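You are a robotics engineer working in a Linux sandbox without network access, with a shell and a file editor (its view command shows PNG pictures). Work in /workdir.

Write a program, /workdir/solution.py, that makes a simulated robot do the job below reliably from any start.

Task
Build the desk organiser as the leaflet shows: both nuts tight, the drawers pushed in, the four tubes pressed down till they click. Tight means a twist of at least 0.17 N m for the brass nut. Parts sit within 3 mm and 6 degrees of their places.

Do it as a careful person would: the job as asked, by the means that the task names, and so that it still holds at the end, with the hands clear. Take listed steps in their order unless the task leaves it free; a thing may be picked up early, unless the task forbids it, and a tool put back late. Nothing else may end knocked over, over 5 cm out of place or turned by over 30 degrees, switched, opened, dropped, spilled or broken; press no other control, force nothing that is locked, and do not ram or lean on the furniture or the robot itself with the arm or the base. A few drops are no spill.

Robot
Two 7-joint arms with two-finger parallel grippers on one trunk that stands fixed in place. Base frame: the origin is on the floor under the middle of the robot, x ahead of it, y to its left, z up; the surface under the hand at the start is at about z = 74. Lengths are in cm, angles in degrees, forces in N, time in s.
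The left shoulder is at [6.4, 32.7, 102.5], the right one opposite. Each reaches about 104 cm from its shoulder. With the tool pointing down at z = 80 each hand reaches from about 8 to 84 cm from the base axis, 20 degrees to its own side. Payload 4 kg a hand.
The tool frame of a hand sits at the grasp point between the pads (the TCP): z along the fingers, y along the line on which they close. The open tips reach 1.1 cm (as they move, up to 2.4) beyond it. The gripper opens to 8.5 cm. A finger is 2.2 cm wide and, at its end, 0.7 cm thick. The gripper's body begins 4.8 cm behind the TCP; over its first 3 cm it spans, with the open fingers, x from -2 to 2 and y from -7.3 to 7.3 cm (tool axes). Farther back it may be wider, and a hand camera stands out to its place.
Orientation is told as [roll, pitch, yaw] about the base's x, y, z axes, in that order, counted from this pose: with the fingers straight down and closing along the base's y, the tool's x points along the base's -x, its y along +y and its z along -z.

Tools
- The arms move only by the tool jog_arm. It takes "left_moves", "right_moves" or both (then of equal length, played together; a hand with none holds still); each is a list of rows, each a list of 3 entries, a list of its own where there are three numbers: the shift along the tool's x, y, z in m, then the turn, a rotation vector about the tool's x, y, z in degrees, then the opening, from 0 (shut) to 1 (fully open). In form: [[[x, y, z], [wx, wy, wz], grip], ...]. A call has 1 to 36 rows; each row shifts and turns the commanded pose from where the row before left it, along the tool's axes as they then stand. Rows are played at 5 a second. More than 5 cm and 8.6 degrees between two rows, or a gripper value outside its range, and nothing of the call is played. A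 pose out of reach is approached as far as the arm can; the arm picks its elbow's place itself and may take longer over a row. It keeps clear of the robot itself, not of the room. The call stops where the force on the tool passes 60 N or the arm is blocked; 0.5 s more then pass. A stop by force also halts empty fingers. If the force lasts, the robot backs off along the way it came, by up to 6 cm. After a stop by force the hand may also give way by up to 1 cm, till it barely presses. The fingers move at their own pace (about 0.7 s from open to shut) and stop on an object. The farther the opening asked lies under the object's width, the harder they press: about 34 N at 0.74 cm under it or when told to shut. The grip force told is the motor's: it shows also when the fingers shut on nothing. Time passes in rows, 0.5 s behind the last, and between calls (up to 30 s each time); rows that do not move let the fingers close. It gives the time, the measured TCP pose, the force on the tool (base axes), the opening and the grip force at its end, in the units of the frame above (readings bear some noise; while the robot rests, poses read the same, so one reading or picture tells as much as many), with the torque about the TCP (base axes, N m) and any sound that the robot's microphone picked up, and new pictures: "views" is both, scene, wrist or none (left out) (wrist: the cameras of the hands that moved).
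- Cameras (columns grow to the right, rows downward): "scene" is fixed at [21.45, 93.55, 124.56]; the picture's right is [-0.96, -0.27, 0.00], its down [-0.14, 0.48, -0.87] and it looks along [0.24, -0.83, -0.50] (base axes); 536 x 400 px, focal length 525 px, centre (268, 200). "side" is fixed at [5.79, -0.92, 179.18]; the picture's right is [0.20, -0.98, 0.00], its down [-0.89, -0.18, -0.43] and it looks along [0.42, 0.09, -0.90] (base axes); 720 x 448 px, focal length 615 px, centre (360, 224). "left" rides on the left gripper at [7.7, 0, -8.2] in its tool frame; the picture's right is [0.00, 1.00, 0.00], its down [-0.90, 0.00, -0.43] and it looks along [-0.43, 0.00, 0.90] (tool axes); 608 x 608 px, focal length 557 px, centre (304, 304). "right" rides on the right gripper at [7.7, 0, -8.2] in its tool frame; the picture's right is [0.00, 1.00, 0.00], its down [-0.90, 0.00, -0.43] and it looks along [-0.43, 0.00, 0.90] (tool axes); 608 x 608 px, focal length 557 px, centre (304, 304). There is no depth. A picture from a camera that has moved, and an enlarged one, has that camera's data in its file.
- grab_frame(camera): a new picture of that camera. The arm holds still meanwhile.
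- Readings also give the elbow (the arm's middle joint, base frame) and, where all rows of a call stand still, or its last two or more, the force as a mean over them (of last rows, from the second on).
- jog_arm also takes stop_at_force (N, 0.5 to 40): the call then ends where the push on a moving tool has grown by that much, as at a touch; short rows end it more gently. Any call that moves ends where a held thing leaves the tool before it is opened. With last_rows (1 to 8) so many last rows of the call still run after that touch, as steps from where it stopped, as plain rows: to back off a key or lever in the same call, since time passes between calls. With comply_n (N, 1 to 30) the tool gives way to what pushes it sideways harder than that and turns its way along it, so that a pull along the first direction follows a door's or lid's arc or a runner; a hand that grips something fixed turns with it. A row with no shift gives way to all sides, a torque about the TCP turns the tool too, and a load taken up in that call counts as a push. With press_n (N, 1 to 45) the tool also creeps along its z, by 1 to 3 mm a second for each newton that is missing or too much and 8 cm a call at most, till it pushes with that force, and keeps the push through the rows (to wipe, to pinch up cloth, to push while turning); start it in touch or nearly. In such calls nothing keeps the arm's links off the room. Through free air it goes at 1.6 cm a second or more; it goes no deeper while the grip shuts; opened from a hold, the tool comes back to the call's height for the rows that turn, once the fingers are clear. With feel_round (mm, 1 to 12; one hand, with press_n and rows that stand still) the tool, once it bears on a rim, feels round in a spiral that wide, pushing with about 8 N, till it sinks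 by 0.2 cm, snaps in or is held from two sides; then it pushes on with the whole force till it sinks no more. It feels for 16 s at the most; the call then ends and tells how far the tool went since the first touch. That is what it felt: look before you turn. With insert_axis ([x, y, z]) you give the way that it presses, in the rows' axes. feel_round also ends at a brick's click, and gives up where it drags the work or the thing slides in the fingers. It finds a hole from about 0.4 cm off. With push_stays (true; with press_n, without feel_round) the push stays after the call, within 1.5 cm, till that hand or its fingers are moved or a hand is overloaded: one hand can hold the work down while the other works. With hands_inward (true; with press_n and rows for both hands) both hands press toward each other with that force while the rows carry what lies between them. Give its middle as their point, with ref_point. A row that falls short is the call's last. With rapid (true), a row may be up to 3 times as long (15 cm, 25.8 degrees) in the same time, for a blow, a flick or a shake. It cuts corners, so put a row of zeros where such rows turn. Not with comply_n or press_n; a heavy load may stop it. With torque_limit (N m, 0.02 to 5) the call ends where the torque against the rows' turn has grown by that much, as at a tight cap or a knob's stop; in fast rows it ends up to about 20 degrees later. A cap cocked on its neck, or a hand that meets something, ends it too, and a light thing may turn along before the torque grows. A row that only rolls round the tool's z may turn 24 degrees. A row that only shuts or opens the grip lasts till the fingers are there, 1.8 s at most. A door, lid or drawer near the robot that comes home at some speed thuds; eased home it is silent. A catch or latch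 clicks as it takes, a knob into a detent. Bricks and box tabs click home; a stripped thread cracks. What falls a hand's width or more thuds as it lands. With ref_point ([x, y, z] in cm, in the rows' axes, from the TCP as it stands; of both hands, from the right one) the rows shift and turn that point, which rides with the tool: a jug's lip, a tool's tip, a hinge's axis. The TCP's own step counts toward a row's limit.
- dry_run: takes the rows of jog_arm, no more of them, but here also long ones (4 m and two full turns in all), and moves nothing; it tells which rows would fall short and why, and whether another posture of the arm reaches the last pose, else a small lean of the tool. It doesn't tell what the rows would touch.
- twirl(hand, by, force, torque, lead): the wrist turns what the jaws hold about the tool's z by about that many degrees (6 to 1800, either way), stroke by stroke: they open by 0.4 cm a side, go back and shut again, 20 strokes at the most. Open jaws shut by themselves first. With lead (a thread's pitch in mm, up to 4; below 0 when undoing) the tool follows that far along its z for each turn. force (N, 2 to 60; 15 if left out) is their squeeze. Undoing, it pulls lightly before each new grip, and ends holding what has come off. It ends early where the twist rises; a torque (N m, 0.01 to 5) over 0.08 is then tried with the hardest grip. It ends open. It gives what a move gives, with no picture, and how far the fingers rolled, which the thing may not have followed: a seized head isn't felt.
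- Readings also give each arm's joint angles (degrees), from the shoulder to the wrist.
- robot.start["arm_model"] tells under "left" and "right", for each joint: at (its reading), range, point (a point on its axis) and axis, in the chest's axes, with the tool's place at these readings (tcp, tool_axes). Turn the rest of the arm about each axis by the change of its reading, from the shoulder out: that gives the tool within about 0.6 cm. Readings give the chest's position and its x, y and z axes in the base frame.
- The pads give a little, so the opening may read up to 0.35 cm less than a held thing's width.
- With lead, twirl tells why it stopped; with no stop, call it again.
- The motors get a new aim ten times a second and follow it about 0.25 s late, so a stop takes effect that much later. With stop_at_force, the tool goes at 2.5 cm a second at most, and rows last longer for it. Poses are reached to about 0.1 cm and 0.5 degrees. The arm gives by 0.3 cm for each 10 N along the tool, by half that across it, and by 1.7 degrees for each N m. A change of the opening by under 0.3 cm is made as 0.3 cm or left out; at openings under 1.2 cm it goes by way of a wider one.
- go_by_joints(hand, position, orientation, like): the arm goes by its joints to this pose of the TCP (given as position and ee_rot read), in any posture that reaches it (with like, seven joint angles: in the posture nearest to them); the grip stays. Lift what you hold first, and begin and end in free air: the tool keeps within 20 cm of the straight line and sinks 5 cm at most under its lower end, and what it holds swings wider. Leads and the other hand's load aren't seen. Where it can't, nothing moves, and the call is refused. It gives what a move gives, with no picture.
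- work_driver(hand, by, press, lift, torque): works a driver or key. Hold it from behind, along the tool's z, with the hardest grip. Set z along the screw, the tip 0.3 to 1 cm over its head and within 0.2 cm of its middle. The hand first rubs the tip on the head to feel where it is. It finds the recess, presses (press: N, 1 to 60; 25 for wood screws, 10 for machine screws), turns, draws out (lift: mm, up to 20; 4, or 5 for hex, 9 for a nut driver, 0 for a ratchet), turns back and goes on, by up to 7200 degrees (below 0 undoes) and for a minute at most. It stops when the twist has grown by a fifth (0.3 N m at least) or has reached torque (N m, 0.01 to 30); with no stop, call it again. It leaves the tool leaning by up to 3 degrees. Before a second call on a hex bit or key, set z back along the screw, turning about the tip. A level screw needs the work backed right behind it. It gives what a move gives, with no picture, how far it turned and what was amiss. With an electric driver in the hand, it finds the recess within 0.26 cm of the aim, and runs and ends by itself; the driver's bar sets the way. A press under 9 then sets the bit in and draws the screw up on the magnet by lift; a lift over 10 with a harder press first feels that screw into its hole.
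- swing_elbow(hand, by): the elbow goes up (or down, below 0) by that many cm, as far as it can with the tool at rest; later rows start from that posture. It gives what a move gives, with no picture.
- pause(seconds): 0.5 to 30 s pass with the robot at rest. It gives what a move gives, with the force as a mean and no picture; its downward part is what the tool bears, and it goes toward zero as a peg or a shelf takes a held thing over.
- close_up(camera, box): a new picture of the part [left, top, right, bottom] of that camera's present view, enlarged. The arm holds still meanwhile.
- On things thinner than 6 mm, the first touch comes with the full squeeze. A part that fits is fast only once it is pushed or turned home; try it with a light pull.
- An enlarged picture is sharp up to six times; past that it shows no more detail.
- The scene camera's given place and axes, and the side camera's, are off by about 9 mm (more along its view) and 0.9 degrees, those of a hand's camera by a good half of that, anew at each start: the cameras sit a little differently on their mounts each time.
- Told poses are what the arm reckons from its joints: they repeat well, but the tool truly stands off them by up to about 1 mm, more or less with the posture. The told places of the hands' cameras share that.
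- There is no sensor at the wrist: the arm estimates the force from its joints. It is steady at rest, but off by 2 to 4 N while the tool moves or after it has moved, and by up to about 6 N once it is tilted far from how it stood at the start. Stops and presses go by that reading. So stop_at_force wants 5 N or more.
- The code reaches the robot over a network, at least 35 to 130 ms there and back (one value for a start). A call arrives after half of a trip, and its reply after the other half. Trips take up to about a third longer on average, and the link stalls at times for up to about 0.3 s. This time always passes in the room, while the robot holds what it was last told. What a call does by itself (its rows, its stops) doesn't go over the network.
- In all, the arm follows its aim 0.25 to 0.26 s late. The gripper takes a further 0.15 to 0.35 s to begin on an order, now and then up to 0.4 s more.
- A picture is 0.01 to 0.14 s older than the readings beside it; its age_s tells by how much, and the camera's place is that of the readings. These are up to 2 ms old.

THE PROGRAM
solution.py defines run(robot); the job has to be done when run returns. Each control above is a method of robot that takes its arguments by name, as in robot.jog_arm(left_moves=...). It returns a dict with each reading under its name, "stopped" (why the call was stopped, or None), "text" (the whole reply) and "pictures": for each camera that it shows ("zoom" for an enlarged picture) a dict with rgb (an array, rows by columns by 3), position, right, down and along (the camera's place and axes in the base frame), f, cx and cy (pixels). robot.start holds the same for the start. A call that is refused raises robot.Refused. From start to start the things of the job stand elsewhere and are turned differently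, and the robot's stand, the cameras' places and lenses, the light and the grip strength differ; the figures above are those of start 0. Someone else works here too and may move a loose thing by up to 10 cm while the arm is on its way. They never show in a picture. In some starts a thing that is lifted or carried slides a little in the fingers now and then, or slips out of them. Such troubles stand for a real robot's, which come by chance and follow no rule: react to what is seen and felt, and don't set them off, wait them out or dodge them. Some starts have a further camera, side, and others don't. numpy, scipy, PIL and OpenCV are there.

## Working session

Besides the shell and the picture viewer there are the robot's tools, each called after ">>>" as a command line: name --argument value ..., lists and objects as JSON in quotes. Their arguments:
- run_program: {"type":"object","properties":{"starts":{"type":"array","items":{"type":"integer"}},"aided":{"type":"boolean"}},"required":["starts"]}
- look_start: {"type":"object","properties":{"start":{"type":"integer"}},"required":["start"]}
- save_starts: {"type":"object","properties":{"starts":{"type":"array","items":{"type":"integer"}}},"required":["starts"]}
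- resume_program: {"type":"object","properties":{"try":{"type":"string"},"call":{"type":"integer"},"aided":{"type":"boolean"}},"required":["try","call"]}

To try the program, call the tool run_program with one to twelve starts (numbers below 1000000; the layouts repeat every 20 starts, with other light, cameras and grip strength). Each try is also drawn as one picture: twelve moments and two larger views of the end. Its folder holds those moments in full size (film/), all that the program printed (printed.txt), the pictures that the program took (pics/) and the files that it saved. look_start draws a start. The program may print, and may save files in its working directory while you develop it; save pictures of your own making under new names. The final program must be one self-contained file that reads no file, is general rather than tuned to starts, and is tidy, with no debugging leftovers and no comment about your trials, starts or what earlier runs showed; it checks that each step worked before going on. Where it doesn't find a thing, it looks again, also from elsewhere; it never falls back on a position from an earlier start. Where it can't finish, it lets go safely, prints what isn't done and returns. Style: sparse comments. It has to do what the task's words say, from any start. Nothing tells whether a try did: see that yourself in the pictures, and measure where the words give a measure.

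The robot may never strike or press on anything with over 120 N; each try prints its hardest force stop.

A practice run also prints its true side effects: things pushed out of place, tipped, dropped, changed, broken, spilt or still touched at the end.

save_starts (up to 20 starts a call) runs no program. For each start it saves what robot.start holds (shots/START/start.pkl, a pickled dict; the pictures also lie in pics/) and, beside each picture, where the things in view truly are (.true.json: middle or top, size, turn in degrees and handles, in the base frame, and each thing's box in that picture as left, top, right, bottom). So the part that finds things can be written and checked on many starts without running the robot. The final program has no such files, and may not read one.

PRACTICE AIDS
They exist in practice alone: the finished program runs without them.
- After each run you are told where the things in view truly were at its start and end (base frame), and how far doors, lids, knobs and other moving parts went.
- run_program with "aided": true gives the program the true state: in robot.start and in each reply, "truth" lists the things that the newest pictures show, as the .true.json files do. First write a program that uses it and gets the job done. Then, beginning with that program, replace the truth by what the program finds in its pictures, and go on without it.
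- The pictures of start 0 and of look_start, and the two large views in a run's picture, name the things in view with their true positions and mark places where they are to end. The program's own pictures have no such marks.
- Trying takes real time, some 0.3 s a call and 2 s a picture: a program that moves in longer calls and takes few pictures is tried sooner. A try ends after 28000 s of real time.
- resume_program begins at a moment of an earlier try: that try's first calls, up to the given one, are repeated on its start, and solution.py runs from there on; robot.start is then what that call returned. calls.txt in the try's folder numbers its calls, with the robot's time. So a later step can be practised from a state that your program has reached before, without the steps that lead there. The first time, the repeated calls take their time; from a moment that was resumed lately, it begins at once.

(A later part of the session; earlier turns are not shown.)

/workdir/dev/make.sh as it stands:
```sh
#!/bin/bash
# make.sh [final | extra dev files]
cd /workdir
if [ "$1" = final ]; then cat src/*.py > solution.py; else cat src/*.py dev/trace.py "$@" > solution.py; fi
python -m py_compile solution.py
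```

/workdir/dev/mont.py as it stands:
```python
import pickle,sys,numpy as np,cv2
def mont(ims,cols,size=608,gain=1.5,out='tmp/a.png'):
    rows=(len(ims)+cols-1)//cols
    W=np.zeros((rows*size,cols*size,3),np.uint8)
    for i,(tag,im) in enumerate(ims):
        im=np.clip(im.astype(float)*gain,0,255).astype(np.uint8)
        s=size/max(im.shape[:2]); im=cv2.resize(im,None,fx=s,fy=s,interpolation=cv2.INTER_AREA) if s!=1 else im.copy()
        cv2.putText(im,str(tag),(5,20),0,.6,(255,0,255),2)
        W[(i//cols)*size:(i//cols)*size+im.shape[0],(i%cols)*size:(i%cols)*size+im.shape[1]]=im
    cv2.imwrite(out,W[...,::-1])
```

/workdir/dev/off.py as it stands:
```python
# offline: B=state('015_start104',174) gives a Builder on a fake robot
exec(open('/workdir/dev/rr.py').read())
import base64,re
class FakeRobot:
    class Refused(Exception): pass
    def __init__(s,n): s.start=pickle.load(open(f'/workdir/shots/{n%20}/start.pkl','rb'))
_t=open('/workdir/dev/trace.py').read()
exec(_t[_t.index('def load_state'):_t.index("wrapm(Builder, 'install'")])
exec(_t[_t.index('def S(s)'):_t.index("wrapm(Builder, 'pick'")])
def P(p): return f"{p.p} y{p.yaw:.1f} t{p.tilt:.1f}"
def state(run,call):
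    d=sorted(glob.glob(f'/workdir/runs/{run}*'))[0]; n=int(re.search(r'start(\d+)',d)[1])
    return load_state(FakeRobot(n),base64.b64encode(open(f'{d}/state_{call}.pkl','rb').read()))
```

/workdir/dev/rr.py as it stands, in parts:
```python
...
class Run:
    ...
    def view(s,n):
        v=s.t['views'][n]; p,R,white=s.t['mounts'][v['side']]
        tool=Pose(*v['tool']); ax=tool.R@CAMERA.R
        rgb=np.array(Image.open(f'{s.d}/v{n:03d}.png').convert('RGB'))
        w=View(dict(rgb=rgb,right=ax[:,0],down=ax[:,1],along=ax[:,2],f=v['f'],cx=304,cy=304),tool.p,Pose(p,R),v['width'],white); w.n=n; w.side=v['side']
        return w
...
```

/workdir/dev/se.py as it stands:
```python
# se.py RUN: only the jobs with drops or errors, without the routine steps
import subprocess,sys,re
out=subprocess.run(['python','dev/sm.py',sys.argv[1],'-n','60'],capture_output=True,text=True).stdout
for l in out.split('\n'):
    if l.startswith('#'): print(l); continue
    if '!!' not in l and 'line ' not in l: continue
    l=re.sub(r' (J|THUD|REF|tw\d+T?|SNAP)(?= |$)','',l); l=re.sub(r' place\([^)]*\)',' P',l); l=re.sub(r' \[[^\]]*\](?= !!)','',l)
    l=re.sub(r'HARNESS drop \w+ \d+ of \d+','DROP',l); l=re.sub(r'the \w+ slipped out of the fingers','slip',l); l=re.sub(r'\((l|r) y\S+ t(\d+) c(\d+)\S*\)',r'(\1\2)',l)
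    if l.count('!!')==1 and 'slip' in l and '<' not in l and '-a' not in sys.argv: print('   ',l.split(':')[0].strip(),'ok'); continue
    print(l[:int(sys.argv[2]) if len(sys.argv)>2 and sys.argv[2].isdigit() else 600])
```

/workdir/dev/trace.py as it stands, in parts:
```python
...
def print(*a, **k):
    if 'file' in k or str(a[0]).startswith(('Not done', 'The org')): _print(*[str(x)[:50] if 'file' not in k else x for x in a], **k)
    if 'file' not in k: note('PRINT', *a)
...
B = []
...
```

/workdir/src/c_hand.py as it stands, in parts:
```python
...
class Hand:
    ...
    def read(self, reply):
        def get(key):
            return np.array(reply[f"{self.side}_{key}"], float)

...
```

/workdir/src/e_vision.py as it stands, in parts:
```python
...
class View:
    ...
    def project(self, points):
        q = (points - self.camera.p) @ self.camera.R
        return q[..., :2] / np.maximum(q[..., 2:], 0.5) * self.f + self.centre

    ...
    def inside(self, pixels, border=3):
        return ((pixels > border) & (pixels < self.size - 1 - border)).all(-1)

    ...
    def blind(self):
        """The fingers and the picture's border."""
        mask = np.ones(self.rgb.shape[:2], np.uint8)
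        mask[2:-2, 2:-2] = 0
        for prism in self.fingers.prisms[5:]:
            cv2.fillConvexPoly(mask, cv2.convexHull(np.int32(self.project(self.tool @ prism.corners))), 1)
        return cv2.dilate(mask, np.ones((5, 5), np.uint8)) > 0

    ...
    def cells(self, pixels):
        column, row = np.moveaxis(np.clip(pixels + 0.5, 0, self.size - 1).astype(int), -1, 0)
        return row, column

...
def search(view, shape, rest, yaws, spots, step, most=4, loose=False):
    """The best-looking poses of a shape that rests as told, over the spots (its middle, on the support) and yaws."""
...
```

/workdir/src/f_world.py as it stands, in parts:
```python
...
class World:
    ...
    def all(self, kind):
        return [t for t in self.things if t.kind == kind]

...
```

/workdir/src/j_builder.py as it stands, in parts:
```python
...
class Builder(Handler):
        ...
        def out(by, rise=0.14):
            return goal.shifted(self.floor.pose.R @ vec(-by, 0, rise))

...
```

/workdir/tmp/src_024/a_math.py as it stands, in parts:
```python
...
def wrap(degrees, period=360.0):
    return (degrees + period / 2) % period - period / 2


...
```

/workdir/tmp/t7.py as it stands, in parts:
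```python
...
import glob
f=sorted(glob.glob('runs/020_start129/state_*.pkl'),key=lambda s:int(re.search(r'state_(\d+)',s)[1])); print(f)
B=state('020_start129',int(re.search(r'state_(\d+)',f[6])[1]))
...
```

>>> resume_program --try "runs/032_start1011" --call 427 --aided true

```text
start 1011: the program ran to its end; ended at 1642 s after 173 calls; force stops 0; side effects: none; picture: runs/037_start1011/film.png
truly, at the start (base frame, cm): organiser floor middle [44.0, 1.3, 77.6], turned -89.0 degrees; handled deck middle [29.9, 1.9, 77.9], turned -88.0 degrees; side wall middle [47.5, 38.1, 77.4], turned -97.0 degrees; side wall middle [47.0, 33.6, 77.4], turned -97.0 degrees; side wall middle [46.5, 29.1, 77.4], turned -97.0 degrees; little drawer middle [34.3, -21.4, 77.2], turned -90.0 degrees; little drawer middle [31.8, -34.0, 77.2], turned -134.0 degrees; forked cheek middle [36.1, 39.4, 77.1], turned -97.0 degrees; forked cheek middle [35.6, 34.9, 77.1], turned -97.0 degrees; tape reel middle [33.6, 26.1, 76.9], turned -97.0 degrees; note divider middle [45.8, 22.7, 78.6], turned -97.0 degrees; brass nut middle [30.7, 35.6, 76.0], turned -10.0 degrees; brass nut middle [30.0, 31.2, 76.0], turned 1.0 degrees; pencil tube middle [49.0, -30.3, 79.4], turned 90.0 degrees; pencil tube middle [49.0, -19.1, 79.4], turned 90.0 degrees; pencil tube middle [43.3, -42.6, 75.5], turned -167.0 degrees
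truly, at the end (base frame, cm): organiser floor middle [43.7, 1.3, 77.6], turned -91.0 degrees; handled deck middle [44.6, 1.3, 83.4], turned -91.0 degrees; side wall middle [44.7, 11.3, 77.4], turned -91.0 degrees; side wall middle [44.6, 1.3, 77.4], turned -91.0 degrees; side wall middle [44.4, -8.7, 77.4], turned -91.0 degrees; little drawer middle [43.5, 6.3, 77.2], turned -91.0 degrees; little drawer middle [43.3, -3.7, 77.2], turned -91.0 degrees; forked cheek middle [36.1, 39.4, 77.1], turned -97.0 degrees; forked cheek middle [35.6, 34.9, 77.1], turned -97.0 degrees; tape reel middle [33.6, 26.1, 76.9], turned -97.0 degrees; note divider middle [45.8, 22.7, 78.6], turned -97.0 degrees; brass nut middle [46.4, -10.7, 81.1], turned 35.0 degrees; brass nut middle [46.7, 13.1, 81.1], turned -96.0 degrees; pencil tube middle [49.0, -30.3, 79.4], turned 90.0 degrees; pencil tube middle [49.0, -19.1, 79.4], turned 90.0 degrees; pencil tube middle [43.3, -42.6, 75.5], turned -167.0 degrees
Not done: green tube, yellow tube, blue tube, pink
```

>>> resume_program --try "runs/032_start1005" --call 705 --aided true

```text
start 1005: the program ran to its end; ended at 1825 s after 40 calls; force stops 0; side effects: none; picture: runs/038_start1005/film.png
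truly, at the start (base frame, cm): organiser floor middle [64.8, 0.8, 77.6], turned -88.0 degrees; handled deck middle [49.3, 0.9, 77.9], turned -95.0 degrees; side wall middle [66.5, 37.2, 77.4], turned -93.0 degrees; side wall middle [66.3, 32.7, 77.4], turned -93.0 degrees; side wall middle [66.1, 28.2, 77.4], turned -93.0 degrees; little drawer middle [54.3, -21.4, 77.2], turned -90.0 degrees; little drawer middle [54.3, -33.6, 77.2], turned -90.0 degrees; forked cheek middle [55.1, 37.8, 77.1], turned -93.0 degrees; forked cheek middle [54.8, 33.3, 77.1], turned -93.0 degrees; tape reel middle [53.4, 24.3, 76.9], turned -93.0 degrees; note divider middle [65.8, 21.8, 78.6], turned -93.0 degrees; brass nut middle [47.5, 37.1, 76.0], turned 87.0 degrees; brass nut middle [48.2, 41.0, 76.0], turned -13.0 degrees; pencil tube middle [69.0, -30.3, 79.4], turned 90.0 degrees; pencil tube middle [69.0, -19.1, 79.4], turned 90.0 degrees; pencil tube middle [54.0, -43.4, 75.5], turned 177.0 degrees
truly, at the end (base frame, cm): organiser floor middle [64.5, 0.9, 77.6], turned -89.0 degrees; handled deck middle [65.4, 1.0, 83.4], turned -89.0 degrees; side wall middle [65.1, 11.0, 77.4], turned -89.0 degrees; side wall middle [65.3, 1.0, 77.4], turned -89.0 degrees; side wall middle [65.6, -9.0, 77.4], turned -89.0 degrees; little drawer middle [64.0, 6.0, 77.2], turned -89.0 degrees; little drawer middle [64.3, -4.0, 77.2], turned -89.0 degrees; forked cheek middle [65.5, -4.6, 82.2], turned -89.0 degrees; forked cheek middle [65.4, -1.8, 82.2], turned -88.0 degrees; tape reel middle [53.4, 24.3, 76.9], turned -93.0 degrees; note divider middle [65.8, 21.8, 78.6], turned -93.0 degrees; brass nut middle [67.0, 12.9, 81.1], turned -114.0 degrees; brass nut middle [67.6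, -10.9, 81.1], turned 90.0 degrees; pencil tube middle [69.0, -14.2, 79.9], turned 121.0 degrees; pencil tube middle [68.0, 4.1, 84.5], turned 122.0 degrees; pencil tube middle [62.5, 8.6, 83.0], turned 31.0 degrees
Not done: divider, reel
```

```bash
cd /workdir && cat > tmp/a5.py <<'E'
exec(open('dev/off.py').read())
for r in ('032_start1005','032_start1008','032_start1010','032_start1011'):
    R=Run(r); out=[]; last=None
    vs=R.t['views']; 
    for n in (sorted(vs) if isinstance(vs,dict) else range(len(vs))):
        T=vs[n].get('truth') or []
        fl=[t for t in T if 'deck' in t['name']]
        if not fl or fl[0]['centre'][2]<83: continue
        for t in T:
            if 'nut' in t['name'] and 81<t['centre'][2]<81.4:
                side='L' if t['centre'][1]>fl[0]['centre'][1] else 'R'
                out.append((side,n,round(wrap(t['yaw']-fl[0]['yaw'])),t['centre'][2]))
    for s in 'LR':
        o=[x for x in out if x[0]==s]; print(r,s,[(x[1],x[2]) for i,x in enumerate(o) if i in(0,len(o)-1) or abs(x[2]-o[i-1][2])>1])
E
python tmp/a5.py
```

```text
032_start1005 L [(51, 150), (52, 174), (73, -26), (178, -26)]
032_start1005 R [(70, 135), (71, 160), (72, 179), (178, 178)]
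032_start1008 L [(77, -10), (78, 15), (103, 172), (203, 171)]
032_start1008 R [(100, -151), (101, -126), (102, -108), (203, -109)]
032_start1010 L [(34, -180), (35, -156), (60, 140), (62, 137), (153, 138)]
032_start1010 R [(37, 123), (57, 120), (58, 144), (59, 165), (153, 166)]
032_start1011 L [(53, 75), (54, 98), (62, 6), (64, -5), (156, -5)]
032_start1011 R [(59, 89), (60, 113), (61, 127), (156, 126)]
```

```bash
cd /workdir && dev/make.sh && cp -r src tmp/src_039
```

```text
(no output)
```

>>> run_program --starts '[134,135,136,139,140,143,145,147,149,150]'

```text
start 134: the program ran to its end; ended at 1387 s after 563 calls; force stops 0; side effects: none; picture: runs/039_start134/film.png
truly, at the start (base frame, cm): organiser floor middle [59.0, 11.4, 77.6], turned -91.0 degrees; handled deck middle [45.0, 11.0, 77.9], turned -90.0 degrees; side wall middle [62.1, 47.3, 77.4], turned -89.0 degrees; side wall middle [62.1, 42.8, 77.4], turned -89.0 degrees; side wall middle [62.1, 38.3, 77.4], turned -89.0 degrees; little drawer middle [46.5, -10.4, 77.2], turned 164.0 degrees; little drawer middle [46.2, -28.0, 77.2], turned -65.0 degrees; forked cheek middle [50.6, 47.2, 77.1], turned -89.0 degrees; forked cheek middle [50.6, 42.7, 77.1], turned -89.0 degrees; tape reel middle [49.7, 33.7, 76.9], turned -89.0 degrees; note divider middle [62.2, 31.8, 78.6], turned -89.0 degrees; brass nut middle [52.8, 39.0, 76.0], turned -29.0 degrees; brass nut middle [43.3, 51.5, 75.2], turned -6.0 degrees; pencil tube middle [64.1, -19.8, 79.4], turned 91.0 degrees; pencil tube middle [63.9, -8.6, 79.4], turned 91.0 degrees; pencil tube middle [64.0, -14.2, 77.9], turned 91.0 degrees
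truly, at the end (base frame, cm): organiser floor middle [59.0, 11.6, 77.6], turned -91.0 degrees; handled deck middle [59.9, 11.6, 83.4], turned -91.0 degrees; side wall middle [60.1, 21.6, 77.4], turned -91.0 degrees; side wall middle [59.9, 11.6, 77.4], turned -91.0 degrees; side wall middle [59.6, 1.6, 77.4], turned -91.0 degrees; little drawer middle [58.8, 16.6, 77.2], turned -91.0 degrees; little drawer middle [58.6, 6.6, 77.2], turned -91.0 degrees; forked cheek middle [59.8, 6.0, 82.2], turned -92.0 degrees; forked cheek middle [59.8, 8.8, 82.2], turned -92.0 degrees; tape reel middle [59.8, 7.5, 83.5], turned -92.0 degrees; note divider middle [59.7, 3.4, 83.7], turned -91.0 degrees; brass nut middle [62.2, 23.4, 81.1], turned -42.0 degrees; brass nut middle [61.6, -0.4, 81.1], turned 16.0 degrees; pencil tube middle [62.8, 19.2, 84.5], turned 89.0 degrees; pencil tube middle [62.6, 14.5, 84.5], turned 120.0 degrees; pencil tube middle [57.4, 19.4, 83.0], turned 104.0 degrees
The organiser is built.

start 135: the program ran to its end; ended at 1277 s after 553 calls; force stops 0; side effects: none; picture: runs/039_start135/film.png
truly, at the start (base frame, cm): organiser floor middle [61.9, 1.7, 77.6], turned -87.0 degrees; handled deck middle [45.0, 1.0, 77.9], turned -90.0 degrees; side wall middle [63.4, 38.2, 77.4], turned -95.0 degrees; side wall middle [63.0, 33.7, 77.4], turned -95.0 degrees; side wall middle [62.7, 29.2, 77.4], turned -95.0 degrees; little drawer middle [44.2, -24.1, 77.2], turned -44.0 degrees; little drawer middle [49.2, -39.3, 77.2], turned -76.0 degrees; forked cheek middle [51.9, 39.1, 77.1], turned -95.0 degrees; forked cheek middle [51.6, 34.7, 77.1], turned -95.0 degrees; tape reel middle [49.8, 25.8, 76.9], turned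 -95.0 degrees; note divider middle [62.1, 22.7, 78.6], turned -95.0 degrees; brass nut middle [46.6, 36.5, 76.0], turned 171.0 degrees; brass nut middle [43.9, 32.8, 76.0], turned 85.0 degrees; pencil tube middle [65.6, -29.0, 79.4], turned 100.0 degrees; pencil tube middle [63.8, -17.9, 79.4], turned 100.0 degrees; pencil tube middle [58.7, -41.4, 75.5], turned -81.0 degrees
truly, at the end (base frame, cm): organiser floor middle [62.0, 1.6, 77.6], turned -87.0 degrees; handled deck middle [62.9, 1.7, 83.4], turned -87.0 degrees; side wall middle [62.3, 11.7, 77.4], turned -87.0 degrees; side wall middle [62.8, 1.7, 77.4], turned -87.0 degrees; side wall middle [63.4, -8.3, 77.4], turned -87.0 degrees; little drawer middle [61.4, 6.7, 77.2], turned -87.0 degrees; little drawer middle [62.0, -3.3, 77.2], turned -87.0 degrees; forked cheek middle [63.2, -3.9, 82.2], turned -87.0 degrees; forked cheek middle [63.0, -1.1, 82.2], turned -87.0 degrees; tape reel middle [63.1, -2.5, 83.5], turned -87.0 degrees; note divider middle [63.3, -6.5, 83.7], turned -87.0 degrees; brass nut middle [65.5, -10.1, 81.1], turned -155.0 degrees; brass nut middle [64.2, 13.7, 81.1], turned 46.0 degrees; pencil tube middle [65.1, 9.6, 84.5], turned 148.0 degrees; pencil tube middle [65.4, 4.9, 84.5], turned 133.0 degrees; pencil tube middle [59.7, 9.2, 83.0], turned 19.0 degrees
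The organiser is built.

start 136: the program ran to its end; ended at 1221 s after 518 calls; force stops 0; side effects: none; picture: runs/039_start136/film.png
truly, at the start (base frame, cm): organiser floor middle [57.0, -4.1, 77.6], turned -84.0 degrees; handled deck middle [41.1, -3.7, 77.9], turned -92.0 degrees; side wall middle [55.9, 32.9, 77.4], turned -88.0 degrees; side wall middle [56.1, 28.4, 77.4], turned -88.0 degrees; side wall middle [56.2, 23.9, 77.4], turned -88.0 degrees; little drawer middle [40.8, -28.7, 77.2], turned -170.0 degrees; little drawer middle [50.7, -40.5, 77.2], turned 178.0 degrees; forked cheek middle [44.4, 32.5, 77.1], turned -88.0 degrees; forked cheek middle [44.6, 28.0, 77.1], turned -88.0 degrees; tape reel middle [43.9, 19.0, 76.9], turned -88.0 degrees; note divider middle [56.4, 17.4, 78.6], turned -88.0 degrees; brass nut middle [39.1, 30.7, 76.0], turned -58.0 degrees; brass nut middle [37.2, 25.3, 76.0], turned 92.0 degrees; pencil tube middle [61.5, -35.5, 79.4], turned 94.0 degrees; pencil tube middle [60.6, -24.4, 79.4], turned 94.0 degrees; pencil tube middle [61.0, -29.9, 77.9], turned 94.0 degrees
truly, at the end (base frame, cm): organiser floor middle [57.0, -4.2, 77.6], turned -85.0 degrees; handled deck middle [57.9, -4.2, 83.4], turned -85.0 degrees; side wall middle [57.0, 5.8, 77.4], turned -85.0 degrees; side wall middle [57.9, -4.1, 77.4], turned -85.0 degrees; side wall middle [58.8, -14.1, 77.4], turned -85.0 degrees; little drawer middle [56.2, 0.8, 77.2], turned -85.0 degrees; little drawer middle [57.1, -9.1, 77.2], turned -85.0 degrees; forked cheek middle [58.4, -9.7, 82.2], turned -85.0 degrees; forked cheek middle [58.2, -6.9, 82.2], turned -85.0 degrees; tape reel middle [58.3, -8.3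, 83.5], turned -85.0 degrees; note divider middle [58.6, -12.4, 83.7], turned -85.0 degrees; brass nut middle [60.9, -15.8, 81.1], turned -5.0 degrees; brass nut middle [58.8, 7.9, 81.1], turned 33.0 degrees; pencil tube middle [59.9, 3.8, 84.5], turned 70.0 degrees; pencil tube middle [60.3, -0.9, 84.5], turned 130.0 degrees; pencil tube middle [54.5, 3.3, 83.0], turned 99.0 degrees
The organiser is built.

start 139: the program ran to its end; ended at 1349 s after 559 calls; force stops 0; side effects: none; picture: runs/039_start139/film.png
truly, at the start (base frame, cm): organiser floor middle [64.9, 11.7, 77.6], turned -94.0 degrees; handled deck middle [50.0, 11.0, 77.9], turned -90.0 degrees; side wall middle [67.7, 47.6, 77.4], turned -93.0 degrees; side wall middle [67.4, 43.1, 77.4], turned -93.0 degrees; side wall middle [67.2, 38.6, 77.4], turned -93.0 degrees; little drawer middle [54.5, -11.4, 77.2], turned -89.0 degrees; little drawer middle [49.2, -27.2, 77.2], turned -87.0 degrees; forked cheek middle [56.2, 48.3, 77.1], turned -93.0 degrees; forked cheek middle [56.0, 43.8, 77.1], turned -93.0 degrees; tape reel middle [54.4, 34.9, 76.9], turned -93.0 degrees; note divider middle [66.8, 32.2, 78.6], turned -93.0 degrees; brass nut middle [53.7, 40.5, 76.0], turned -83.0 degrees; brass nut middle [48.3, 41.8, 76.0], turned 87.0 degrees; pencil tube middle [69.4, -20.0, 79.4], turned 91.0 degrees; pencil tube middle [69.2, -8.8, 79.4], turned 91.0 degrees; pencil tube middle [59.5, -33.4, 75.5], turned 147.0 degrees
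truly, at the end (base frame, cm): organiser floor middle [65.1, 11.7, 77.6], turned -95.0 degrees; handled deck middle [66.0, 11.6, 83.4], turned -95.0 degrees; side wall middle [66.8, 21.6, 77.4], turned -95.0 degrees; side wall middle [65.9, 11.7, 77.4], turned -95.0 degrees; side wall middle [65.1, 1.7, 77.4], turned -95.0 degrees; little drawer middle [65.2, 16.8, 77.2], turned -95.0 degrees; little drawer middle [64.4, 6.8, 77.2], turned -95.0 degrees; forked cheek middle [65.5, 6.0, 82.2], turned -94.0 degrees; forked cheek middle [65.7, 8.9, 82.2], turned -94.0 degrees; tape reel middle [65.6, 7.4, 83.5], turned -95.0 degrees; note divider middle [65.3, 3.5, 83.7], turned -94.0 degrees; brass nut middle [68.9, 23.3, 81.1], turned 67.0 degrees; brass nut middle [67.0, -0.4, 81.1], turned 126.0 degrees; pencil tube middle [69.3, 19.1, 84.5], turned 71.0 degrees; pencil tube middle [68.9, 14.4, 84.5], turned 147.0 degrees; pencil tube middle [63.9, 19.5, 83.0], turned 25.0 degrees
The organiser is built.

start 140: the program ran to its end; ended at 1248 s after 543 calls; force stops 0; side effects: none; picture: runs/039_start140/film.png
truly, at the start (base frame, cm): organiser floor middle [55.6, 11.0, 77.6], turned -90.0 degrees; handled deck middle [40.0, 11.0, 77.9], turned -90.0 degrees; side wall middle [58.4, 46.8, 77.4], turned -95.0 degrees; side wall middle [57.9, 42.3, 77.4], turned -95.0 degrees; side wall middle [57.5, 37.8, 77.4], turned -95.0 degrees; little drawer middle [43.4, -11.0, 77.2], turned -88.0 degrees; little drawer middle [37.8, -25.2, 77.2], turned -9.0 degrees; forked cheek middle [46.9, 47.8, 77.1], turned -95.0 degrees; forked cheek middle [46.5, 43.4, 77.1], turned -95.0 degrees; tape reel middle [44.7, 34.5, 76.9], turned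 -95.0 degrees; note divider middle [56.9, 31.3, 78.6], turned -95.0 degrees; brass nut middle [40.9, 50.7, 76.0], turned -67.0 degrees; brass nut middle [39.2, 38.5, 76.0], turned -10.0 degrees; pencil tube middle [58.5, -19.3, 79.4], turned 92.0 degrees; pencil tube middle [58.0, -8.1, 79.4], turned 92.0 degrees; pencil tube middle [53.6, -33.9, 75.5], turned 149.0 degrees
truly, at the end (base frame, cm): organiser floor middle [55.7, 11.0, 77.6], turned -91.0 degrees; handled deck middle [56.6, 11.0, 83.4], turned -91.0 degrees; side wall middle [56.7, 21.0, 77.4], turned -91.0 degrees; side wall middle [56.6, 11.0, 77.4], turned -91.0 degrees; side wall middle [56.5, 1.0, 77.4], turned -91.0 degrees; little drawer middle [55.5, 15.9, 77.2], turned -91.0 degrees; little drawer middle [55.4, 6.0, 77.2], turned -91.0 degrees; forked cheek middle [56.5, 5.3, 82.2], turned -91.0 degrees; forked cheek middle [56.6, 8.1, 82.2], turned -90.0 degrees; tape reel middle [56.5, 6.8, 83.5], turned -90.0 degrees; note divider middle [56.5, 2.7, 83.7], turned -91.0 degrees; brass nut middle [58.4, -1.0, 81.1], turned -20.0 degrees; brass nut middle [58.7, 22.8, 81.1], turned 179.0 degrees; pencil tube middle [59.4, 18.6, 84.5], turned 92.0 degrees; pencil tube middle [59.3, 13.9, 84.5], turned 122.0 degrees; pencil tube middle [54.0, 18.7, 83.0], turned 30.0 degrees
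The organiser is built.

start 143: the program ran to its end; ended at 1299 s after 556 calls; force stops 0; side effects: none; picture: runs/039_start143/film.png
truly, at the start (base frame, cm): organiser floor middle [60.7, 1.0, 77.6], turned -90.0 degrees; handled deck middle [45.0, 1.0, 77.9], turned -90.0 degrees; side wall middle [61.9, 36.8, 77.4], turned -97.0 degrees; side wall middle [61.3, 32.3, 77.4], turned -97.0 degrees; side wall middle [60.8, 27.9, 77.4], turned -97.0 degrees; little drawer middle [42.2, -23.7, 77.2], turned -116.0 degrees; little drawer middle [54.3, -37.3, 77.2], turned -37.0 degrees; forked cheek middle [50.5, 38.2, 77.1], turned -97.0 degrees; forked cheek middle [49.9, 33.7, 77.1], turned -97.0 degrees; tape reel middle [47.8, 24.9, 76.9], turned -97.0 degrees; note divider middle [60.0, 21.4, 78.6], turned -97.0 degrees; brass nut middle [44.7, 34.6, 76.0], turned -154.0 degrees; brass nut middle [43.0, 29.9, 76.0], turned -109.0 degrees; pencil tube middle [75.9, -29.6, 75.5], turned 96.0 degrees; pencil tube middle [62.3, -19.4, 79.4], turned 97.0 degrees; pencil tube middle [63.0, -25.0, 77.9], turned 97.0 degrees
truly, at the end (base frame, cm): organiser floor middle [60.8, 1.0, 77.6], turned -90.0 degrees; handled deck middle [61.7, 1.1, 83.4], turned -90.0 degrees; side wall middle [61.7, 11.0, 77.4], turned -90.0 degrees; side wall middle [61.7, 1.0, 77.4], turned -90.0 degrees; side wall middle [61.6, -9.0, 77.4], turned -90.0 degrees; little drawer middle [60.6, 6.1, 77.2], turned -90.0 degrees; little drawer middle [60.5, -3.9, 77.2], turned -90.0 degrees; forked cheek middle [61.7, -4.6, 82.2], turned -90.0 degrees; forked cheek middle [61.7, -1.7, 82.2], turned -90.0 degrees; tape reel middle [61.7, -3.2, 83.5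], turned -90.0 degrees; note divider middle [61.6, -7.1, 83.7], turned -90.0 degrees; brass nut middle [63.6, -10.9, 81.1], turned -126.0 degrees; brass nut middle [63.7, 12.9, 81.1], turned 119.0 degrees; pencil tube middle [64.4, 8.8, 84.5], turned 31.0 degrees; pencil tube middle [64.4, 4.1, 84.5], turned 127.0 degrees; pencil tube middle [59.0, 8.8, 83.0], turned 97.0 degrees
The organiser is built.

start 145: the program ran to its end; ended at 1347 s after 575 calls; force stops 0; side effects: none; picture: runs/039_start145/film.png
truly, at the start (base frame, cm): organiser floor middle [64.8, 0.8, 77.6], turned -88.0 degrees; handled deck middle [49.3, 0.9, 77.9], turned -95.0 degrees; side wall middle [66.5, 37.3, 77.4], turned -93.0 degrees; side wall middle [66.3, 32.8, 77.4], turned -93.0 degrees; side wall middle [66.1, 28.3, 77.4], turned -93.0 degrees; little drawer middle [54.3, -21.4, 77.2], turned -90.0 degrees; little drawer middle [54.3, -33.6, 77.2], turned -90.0 degrees; forked cheek middle [55.0, 37.8, 77.1], turned -93.0 degrees; forked cheek middle [54.8, 33.3, 77.1], turned -93.0 degrees; tape reel middle [53.4, 24.4, 76.9], turned -93.0 degrees; note divider middle [65.8, 21.8, 78.6], turned -93.0 degrees; brass nut middle [47.5, 37.1, 76.0], turned 87.0 degrees; brass nut middle [48.2, 41.0, 76.0], turned -13.0 degrees; pencil tube middle [69.0, -30.3, 79.4], turned 90.0 degrees; pencil tube middle [69.0, -19.1, 79.4], turned 90.0 degrees; pencil tube middle [54.0, -43.4, 75.5], turned 177.0 degrees
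truly, at the end (base frame, cm): organiser floor middle [64.9, 0.9, 77.6], turned -89.0 degrees; handled deck middle [65.7, 0.9, 83.4], turned -89.0 degrees; side wall middle [65.5, 10.9, 77.4], turned -89.0 degrees; side wall middle [65.7, 0.9, 77.4], turned -89.0 degrees; side wall middle [66.0, -9.1, 77.4], turned -89.0 degrees; little drawer middle [64.4, 6.0, 77.2], turned -89.0 degrees; little drawer middle [64.7, -4.1, 77.2], turned -89.0 degrees; forked cheek middle [65.9, -4.7, 82.2], turned -89.0 degrees; forked cheek middle [65.8, -1.9, 82.2], turned -89.0 degrees; tape reel middle [65.8, -3.3, 83.5], turned -89.0 degrees; note divider middle [65.9, -7.3, 83.7], turned -89.0 degrees; brass nut middle [67.4, 12.8, 81.1], turned -100.0 degrees; brass nut middle [68.0, -11.0, 81.1], turned 29.0 degrees; pencil tube middle [68.2, 8.7, 84.5], turned 137.0 degrees; pencil tube middle [68.3, 4.0, 84.5], turned 121.0 degrees; pencil tube middle [62.8, 8.6, 83.0], turned 30.0 degrees
The organiser is built.

start 147: the program ran to its end; ended at 1501 s after 609 calls; force stops 0; side effects: none; picture: runs/039_start147/film.png
truly, at the start (base frame, cm): organiser floor middle [59.9, -2.4, 77.6], turned -90.0 degrees; handled deck middle [45.8, -2.7, 77.9], turned -93.0 degrees; side wall middle [64.4, 32.7, 77.4], turned -90.0 degrees; side wall middle [64.3, 28.2, 77.4], turned -90.0 degrees; side wall middle [64.3, 23.7, 77.4], turned -90.0 degrees; little drawer middle [49.3, -26.4, 77.2], turned -90.0 degrees; little drawer middle [47.1, -39.8, 77.2], turned -15.0 degrees; forked cheek middle [52.9, 32.8, 77.1], turned -90.0 degrees; forked cheek middle [52.8, 28.3, 77.1], turned -90.0 degrees; tape reel middle [51.8, 19.3, 76.9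], turned -90.0 degrees; note divider middle [64.3, 17.2, 78.6], turned -90.0 degrees; brass nut middle [54.1, 23.9, 76.0], turned 84.0 degrees; brass nut middle [45.1, 27.9, 76.0], turned -170.0 degrees; pencil tube middle [79.3, -37.8, 75.5], turned -74.0 degrees; pencil tube middle [64.0, -24.1, 79.4], turned 90.0 degrees; pencil tube middle [53.2, -49.6, 75.5], turned -19.0 degrees
truly, at the end (base frame, cm): organiser floor middle [59.9, -2.3, 77.6], turned -90.0 degrees; handled deck middle [60.7, -2.2, 83.4], turned -90.0 degrees; side wall middle [60.7, 7.8, 77.4], turned -90.0 degrees; side wall middle [60.7, -2.2, 77.4], turned -90.0 degrees; side wall middle [60.7, -12.2, 77.4], turned -90.0 degrees; little drawer middle [59.6, 2.8, 77.2], turned -90.0 degrees; little drawer middle [59.5, -7.2, 77.2], turned -90.0 degrees; forked cheek middle [60.8, -7.8, 82.2], turned -90.0 degrees; forked cheek middle [60.8, -5.0, 82.2], turned -90.0 degrees; tape reel middle [60.7, -6.5, 83.5], turned -90.0 degrees; note divider middle [60.7, -10.4, 83.7], turned -90.0 degrees; brass nut middle [62.7, 9.6, 81.1], turned -104.0 degrees; brass nut middle [62.7, -14.2, 81.1], turned -144.0 degrees; pencil tube middle [63.5, 5.5, 84.5], turned 120.0 degrees; pencil tube middle [63.5, 0.8, 84.5], turned 120.0 degrees; pencil tube middle [58.1, 5.5, 83.0], turned 138.0 degrees
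The organiser is built.

start 149: the program ran to its end; ended at 1448 s after 587 calls; force stops 0; side effects: none; picture: runs/039_start149/film.png
truly, at the start (base frame, cm): organiser floor middle [45.7, 1.0, 77.6], turned -90.0 degrees; handled deck middle [31.5, 1.0, 77.9], turned -89.0 degrees; side wall middle [47.0, 37.3, 77.4], turned -89.0 degrees; side wall middle [47.1, 32.8, 77.4], turned -89.0 degrees; side wall middle [47.2, 28.3, 77.4], turned -89.0 degrees; little drawer middle [35.1, -20.9, 77.2], turned -89.0 degrees; little drawer middle [39.7, -33.2, 77.2], turned 85.0 degrees; forked cheek middle [35.5, 37.1, 77.1], turned -89.0 degrees; forked cheek middle [35.6, 32.6, 77.1], turned -89.0 degrees; tape reel middle [34.8, 23.5, 76.9], turned -89.0 degrees; note divider middle [47.4, 21.9, 78.6], turned -89.0 degrees; brass nut middle [32.7, 28.2, 76.0], turned 103.0 degrees; brass nut middle [28.7, 34.7, 76.0], turned -115.0 degrees; pencil tube middle [50.0, -29.5, 79.4], turned 91.0 degrees; pencil tube middle [49.8, -18.3, 79.4], turned 91.0 degrees; pencil tube middle [34.3, -43.6, 75.5], turned 126.0 degrees
truly, at the end (base frame, cm): organiser floor middle [45.7, 1.1, 77.6], turned -90.0 degrees; handled deck middle [46.6, 1.1, 83.4], turned -90.0 degrees; side wall middle [46.6, 11.1, 77.4], turned -90.0 degrees; side wall middle [46.5, 1.1, 77.4], turned -90.0 degrees; side wall middle [46.5, -8.9, 77.4], turned -90.0 degrees; little drawer middle [45.4, 6.2, 77.2], turned -90.0 degrees; little drawer middle [45.4, -4.0, 77.2], turned -90.0 degrees; forked cheek middle [46.6, -4.5, 82.2], turned -90.0 degrees; forked cheek middle [46.6, -1.7, 82.2], turned -90.0 degrees; tape reel middle [46.5, -3.1, 83.5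], turned -90.0 degrees; note divider middle [46.5, -7.1, 83.7], turned -90.0 degrees; brass nut middle [48.6, 13.0, 81.1], turned 104.0 degrees; brass nut middle [48.5, -10.8, 81.1], turned -70.0 degrees; pencil tube middle [49.3, 8.8, 84.5], turned 122.0 degrees; pencil tube middle [49.3, 4.1, 84.5], turned 121.0 degrees; pencil tube middle [43.9, 8.8, 83.0], turned 30.0 degrees
The organiser is built.

start 150: the program ran to its end; ended at 1390 s after 592 calls; force stops 0; side effects: none; picture: runs/039_start150/film.png
truly, at the start (base frame, cm): organiser floor middle [45.1, -8.8, 77.6], turned -89.0 degrees; handled deck middle [29.5, -8.5, 77.9], turned -90.0 degrees; side wall middle [47.3, 26.8, 77.4], turned -91.0 degrees; side wall middle [47.3, 22.3, 77.4], turned -91.0 degrees; side wall middle [47.2, 17.8, 77.4], turned -91.0 degrees; little drawer middle [32.3, -30.8, 77.2], turned -180.0 degrees; little drawer middle [30.3, -42.4, 77.2], turned 88.0 degrees; forked cheek middle [35.8, 26.9, 77.1], turned -91.0 degrees; forked cheek middle [35.8, 22.4, 77.1], turned -91.0 degrees; tape reel middle [34.7, 13.4, 76.9], turned -91.0 degrees; note divider middle [47.2, 11.3, 78.6], turned -91.0 degrees; brass nut middle [28.8, 28.8, 76.0], turned -74.0 degrees; brass nut middle [28.2, 19.9, 76.0], turned 89.0 degrees; pencil tube middle [49.0, -40.3, 79.4], turned 90.0 degrees; pencil tube middle [49.0, -29.1, 79.4], turned 90.0 degrees; pencil tube middle [38.8, -53.3, 75.5], turned 180.0 degrees
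truly, at the end (base frame, cm): organiser floor middle [45.1, -8.7, 77.6], turned -88.0 degrees; handled deck middle [46.0, -8.7, 83.4], turned -89.0 degrees; side wall middle [45.7, 1.3, 77.4], turned -89.0 degrees; side wall middle [46.0, -8.7, 77.4], turned -89.0 degrees; side wall middle [46.2, -18.7, 77.4], turned -88.0 degrees; little drawer middle [44.7, -3.8, 77.2], turned -88.0 degrees; little drawer middle [45.0, -13.7, 77.2], turned -88.0 degrees; forked cheek middle [46.1, -14.2, 82.2], turned -88.0 degrees; forked cheek middle [46.1, -11.5, 82.2], turned -89.0 degrees; tape reel middle [46.2, -12.9, 83.5], turned -88.0 degrees; note divider middle [46.2, -16.8, 83.7], turned -89.0 degrees; brass nut middle [48.3, -20.5, 81.1], turned -33.0 degrees; brass nut middle [47.7, 3.3, 81.1], turned -59.0 degrees; pencil tube middle [48.5, -0.9, 84.5], turned 61.0 degrees; pencil tube middle [48.6, -5.6, 84.5], turned 121.0 degrees; pencil tube middle [43.1, -1.0, 83.0], turned 23.0 degrees
The organiser is built.
```

```bash
cd /workdir; for r in runs/039_*; do python dev/se.py $(basename $r) 200 | grep -v ' ok$'; done; ls runs/039_start150; tail -3 runs/039_start150/printed.txt
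```

```text
# 039_start134 The organiser is built. END 1387s cpu127
   [c475] outer cheek: pick(l0) P wig0.15 wig0.25 wig0.35 !!c499 the cheek does not go into its place | P <139 SLID cheek s0.87 c0.85 n118> <142 SLID cheek s0.97 c0.96 n190>
# 039_start135 The organiser is built. END 1277s cpu90
# 039_start136 The organiser is built. END 1222s cpu90
# 039_start139 The organiser is built. END 1349s cpu97
# 039_start140 The organiser is built. END 1248s cpu96
# 039_start143 The organiser is built. END 1299s cpu93
# 039_start145 The organiser is built. END 1347s cpu148
# 039_start147 The organiser is built. END 1501s cpu103
# 039_start149 The organiser is built. END 1448s cpu104
# 039_start150 The organiser is built. END 1390s cpu101
calls.txt
film
film.png
log.txt
pics
printed.txt
solution.py
state_111.pkl
state_129.pkl
state_192.pkl
state_231.pkl
state_301.pkl
state_336.pkl
state_370.pkl
state_392.pkl
state_456.pkl
state_486.pkl
state_506.pkl
state_526.pkl
state_544.pkl
state_563.pkl
state_62.pkl
state_86.pkl
trace.pkl
v000.png
v001.png
v002.png
v003.png
v004.png
v005.png
v006.png
v007.png
v008.png
v009.png
v010.png
v011.png
v012.png
v013.png
v014.png
v015.png
v016.png
v017.png
v018.png
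v019.png
v020.png
v021.png
v022.png
v023.png
v024.png
v025.png
v026.png
v027.png
v028.png
v029.png
v030.png
v031.png
v032.png
v033.png
v034.png
v035.png
v036.png
v037.png
v038.png
v039.png
v040.png
v041.png
v042.png
v043.png
v044.png
v045.png
v046.png
v047.png
v048.png
v049.png
v050.png
v051.png
v052.png
v053.png
v054.png
v055.png
v056.png
v057.png
v058.png
v059.png
v060.png
v061.png
v062.png
v063.png
v064.png
v065.png
v066.png
v067.png
v068.png
v069.png
v070.png
v071.png
v072.png
v073.png
v074.png
v075.png
v076.png
v077.png
v078.png
v079.png
v080.png
v081.png
v082.png
v083.png
v084.png
v085.png
v086.png
v087.png
v088.png
v089.png
v090.png
v091.png
v092.png
v093.png
v094.png
v095.png
v096.png
v097.png
v098.png
v099.png
v100.png
v101.png
v102.png
v103.png
v104.png
v105.png
v106.png
v107.png
v108.png
v109.png
v110.png
v111.png
v112.png
The organiser is built.
```

View /workdir/runs/039_start150/film.png

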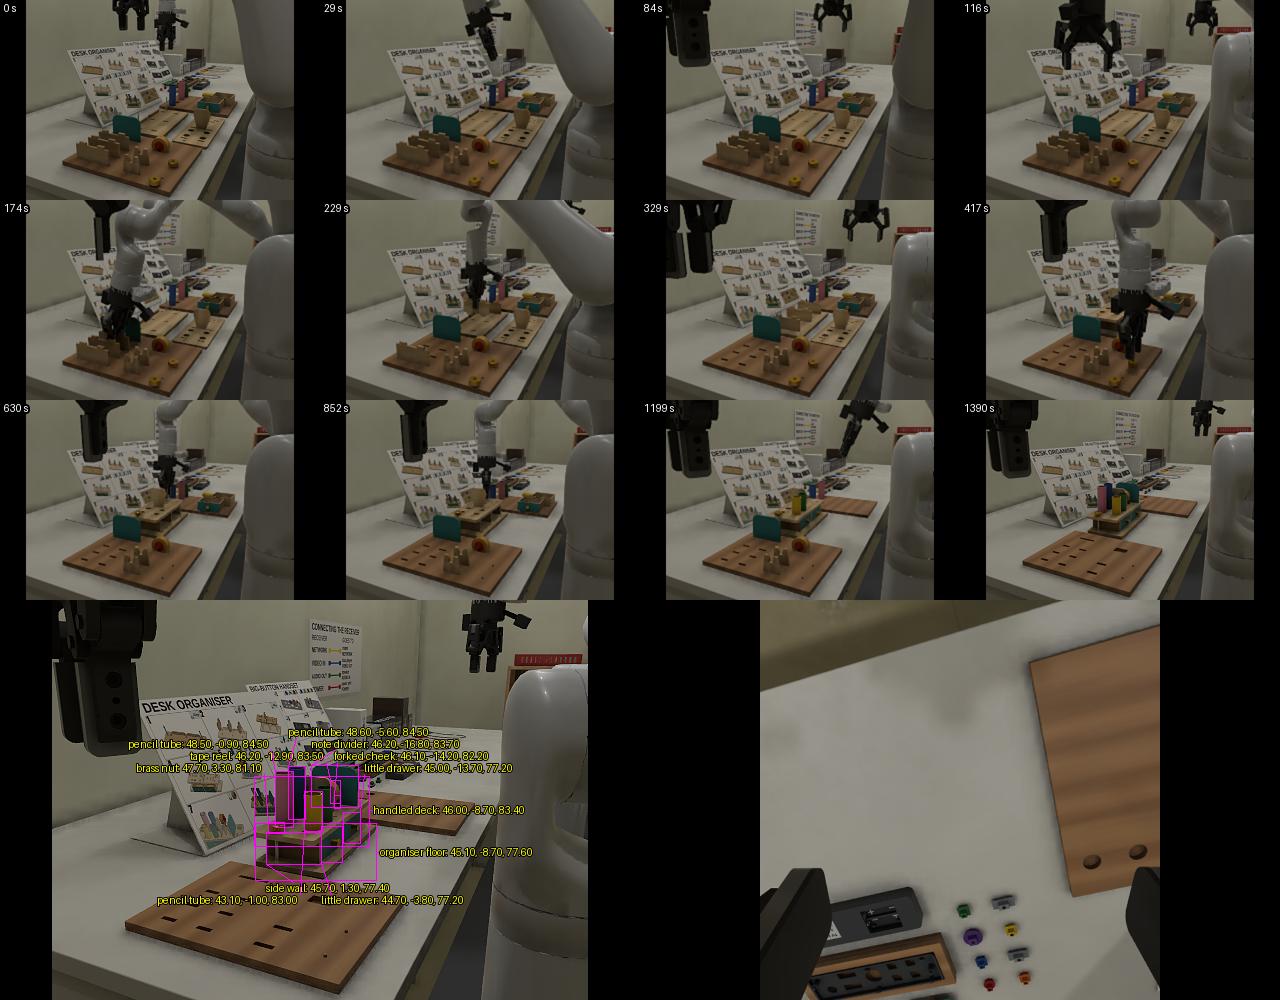

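```bash
cd /workdir && cat > tmp/a6.py <<'E'
exec(open('dev/off.py').read())
seen={}
for d in sorted(glob.glob('runs/0[1-3]*_start*'))[::-1]:
    n=int(re.search(r'start(\d+)',d)[1])
    if n%20 in seen or n>=1000 or not glob.glob(d+'/state_*.pkl'): continue
    try:
        R=Run(d); c=min(int(re.search(r'_(\d+).pkl',f)[1]) for f in glob.glob(d+'/state_*.pkl')); B=state(d[5:],c)
        lf=B.world.all('leaflet')[0].pose
    except Exception as e: continue
    ys,hs=np.meshgrid(np.linspace(22,-22,330),np.linspace(12,0,90))
    pts=lf@np.c_[hs.ravel()*0.5,ys.ravel(),hs.ravel()*0.87]
    best=None
    for k in range(min(18,len(R.t['views']))):
        try: v=R.view(k)
        except Exception: continue
        u=v.project(pts); ok=v.inside(u)&~v.blind[v.cells(u)]
        sc=ok.reshape(ys.shape)[:,200:].mean()
        if best is None or sc>best[0]: best=(sc,cv2.remap(v.rgb,np.float32(u[:,0].reshape(ys.shape)),np.float32(u[:,1].reshape(ys.shape)),1))
    seen[n%20]=best[1][:,170:]
ims=[cv2.putText(cv2.resize(seen[k],None,fx=1.8,fy=1.8),str(k),(2,14),0,0.6,(255,0,255),2) for k in sorted(seen)]
while len(ims)%5: ims.append(0*ims[0])
Image.fromarray(np.vstack([np.hstack(ims[i:i+5]) for i in range(0,len(ims),5)])).save('tmp/a.png'); print(sorted(seen))
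E
python tmp/a6.py
```

```text
[0, 1, 2, 3, 4, 5, 6, 7, 8, 9, 10, 11, 12, 13, 14, 15, 16, 17, 18, 19]
```

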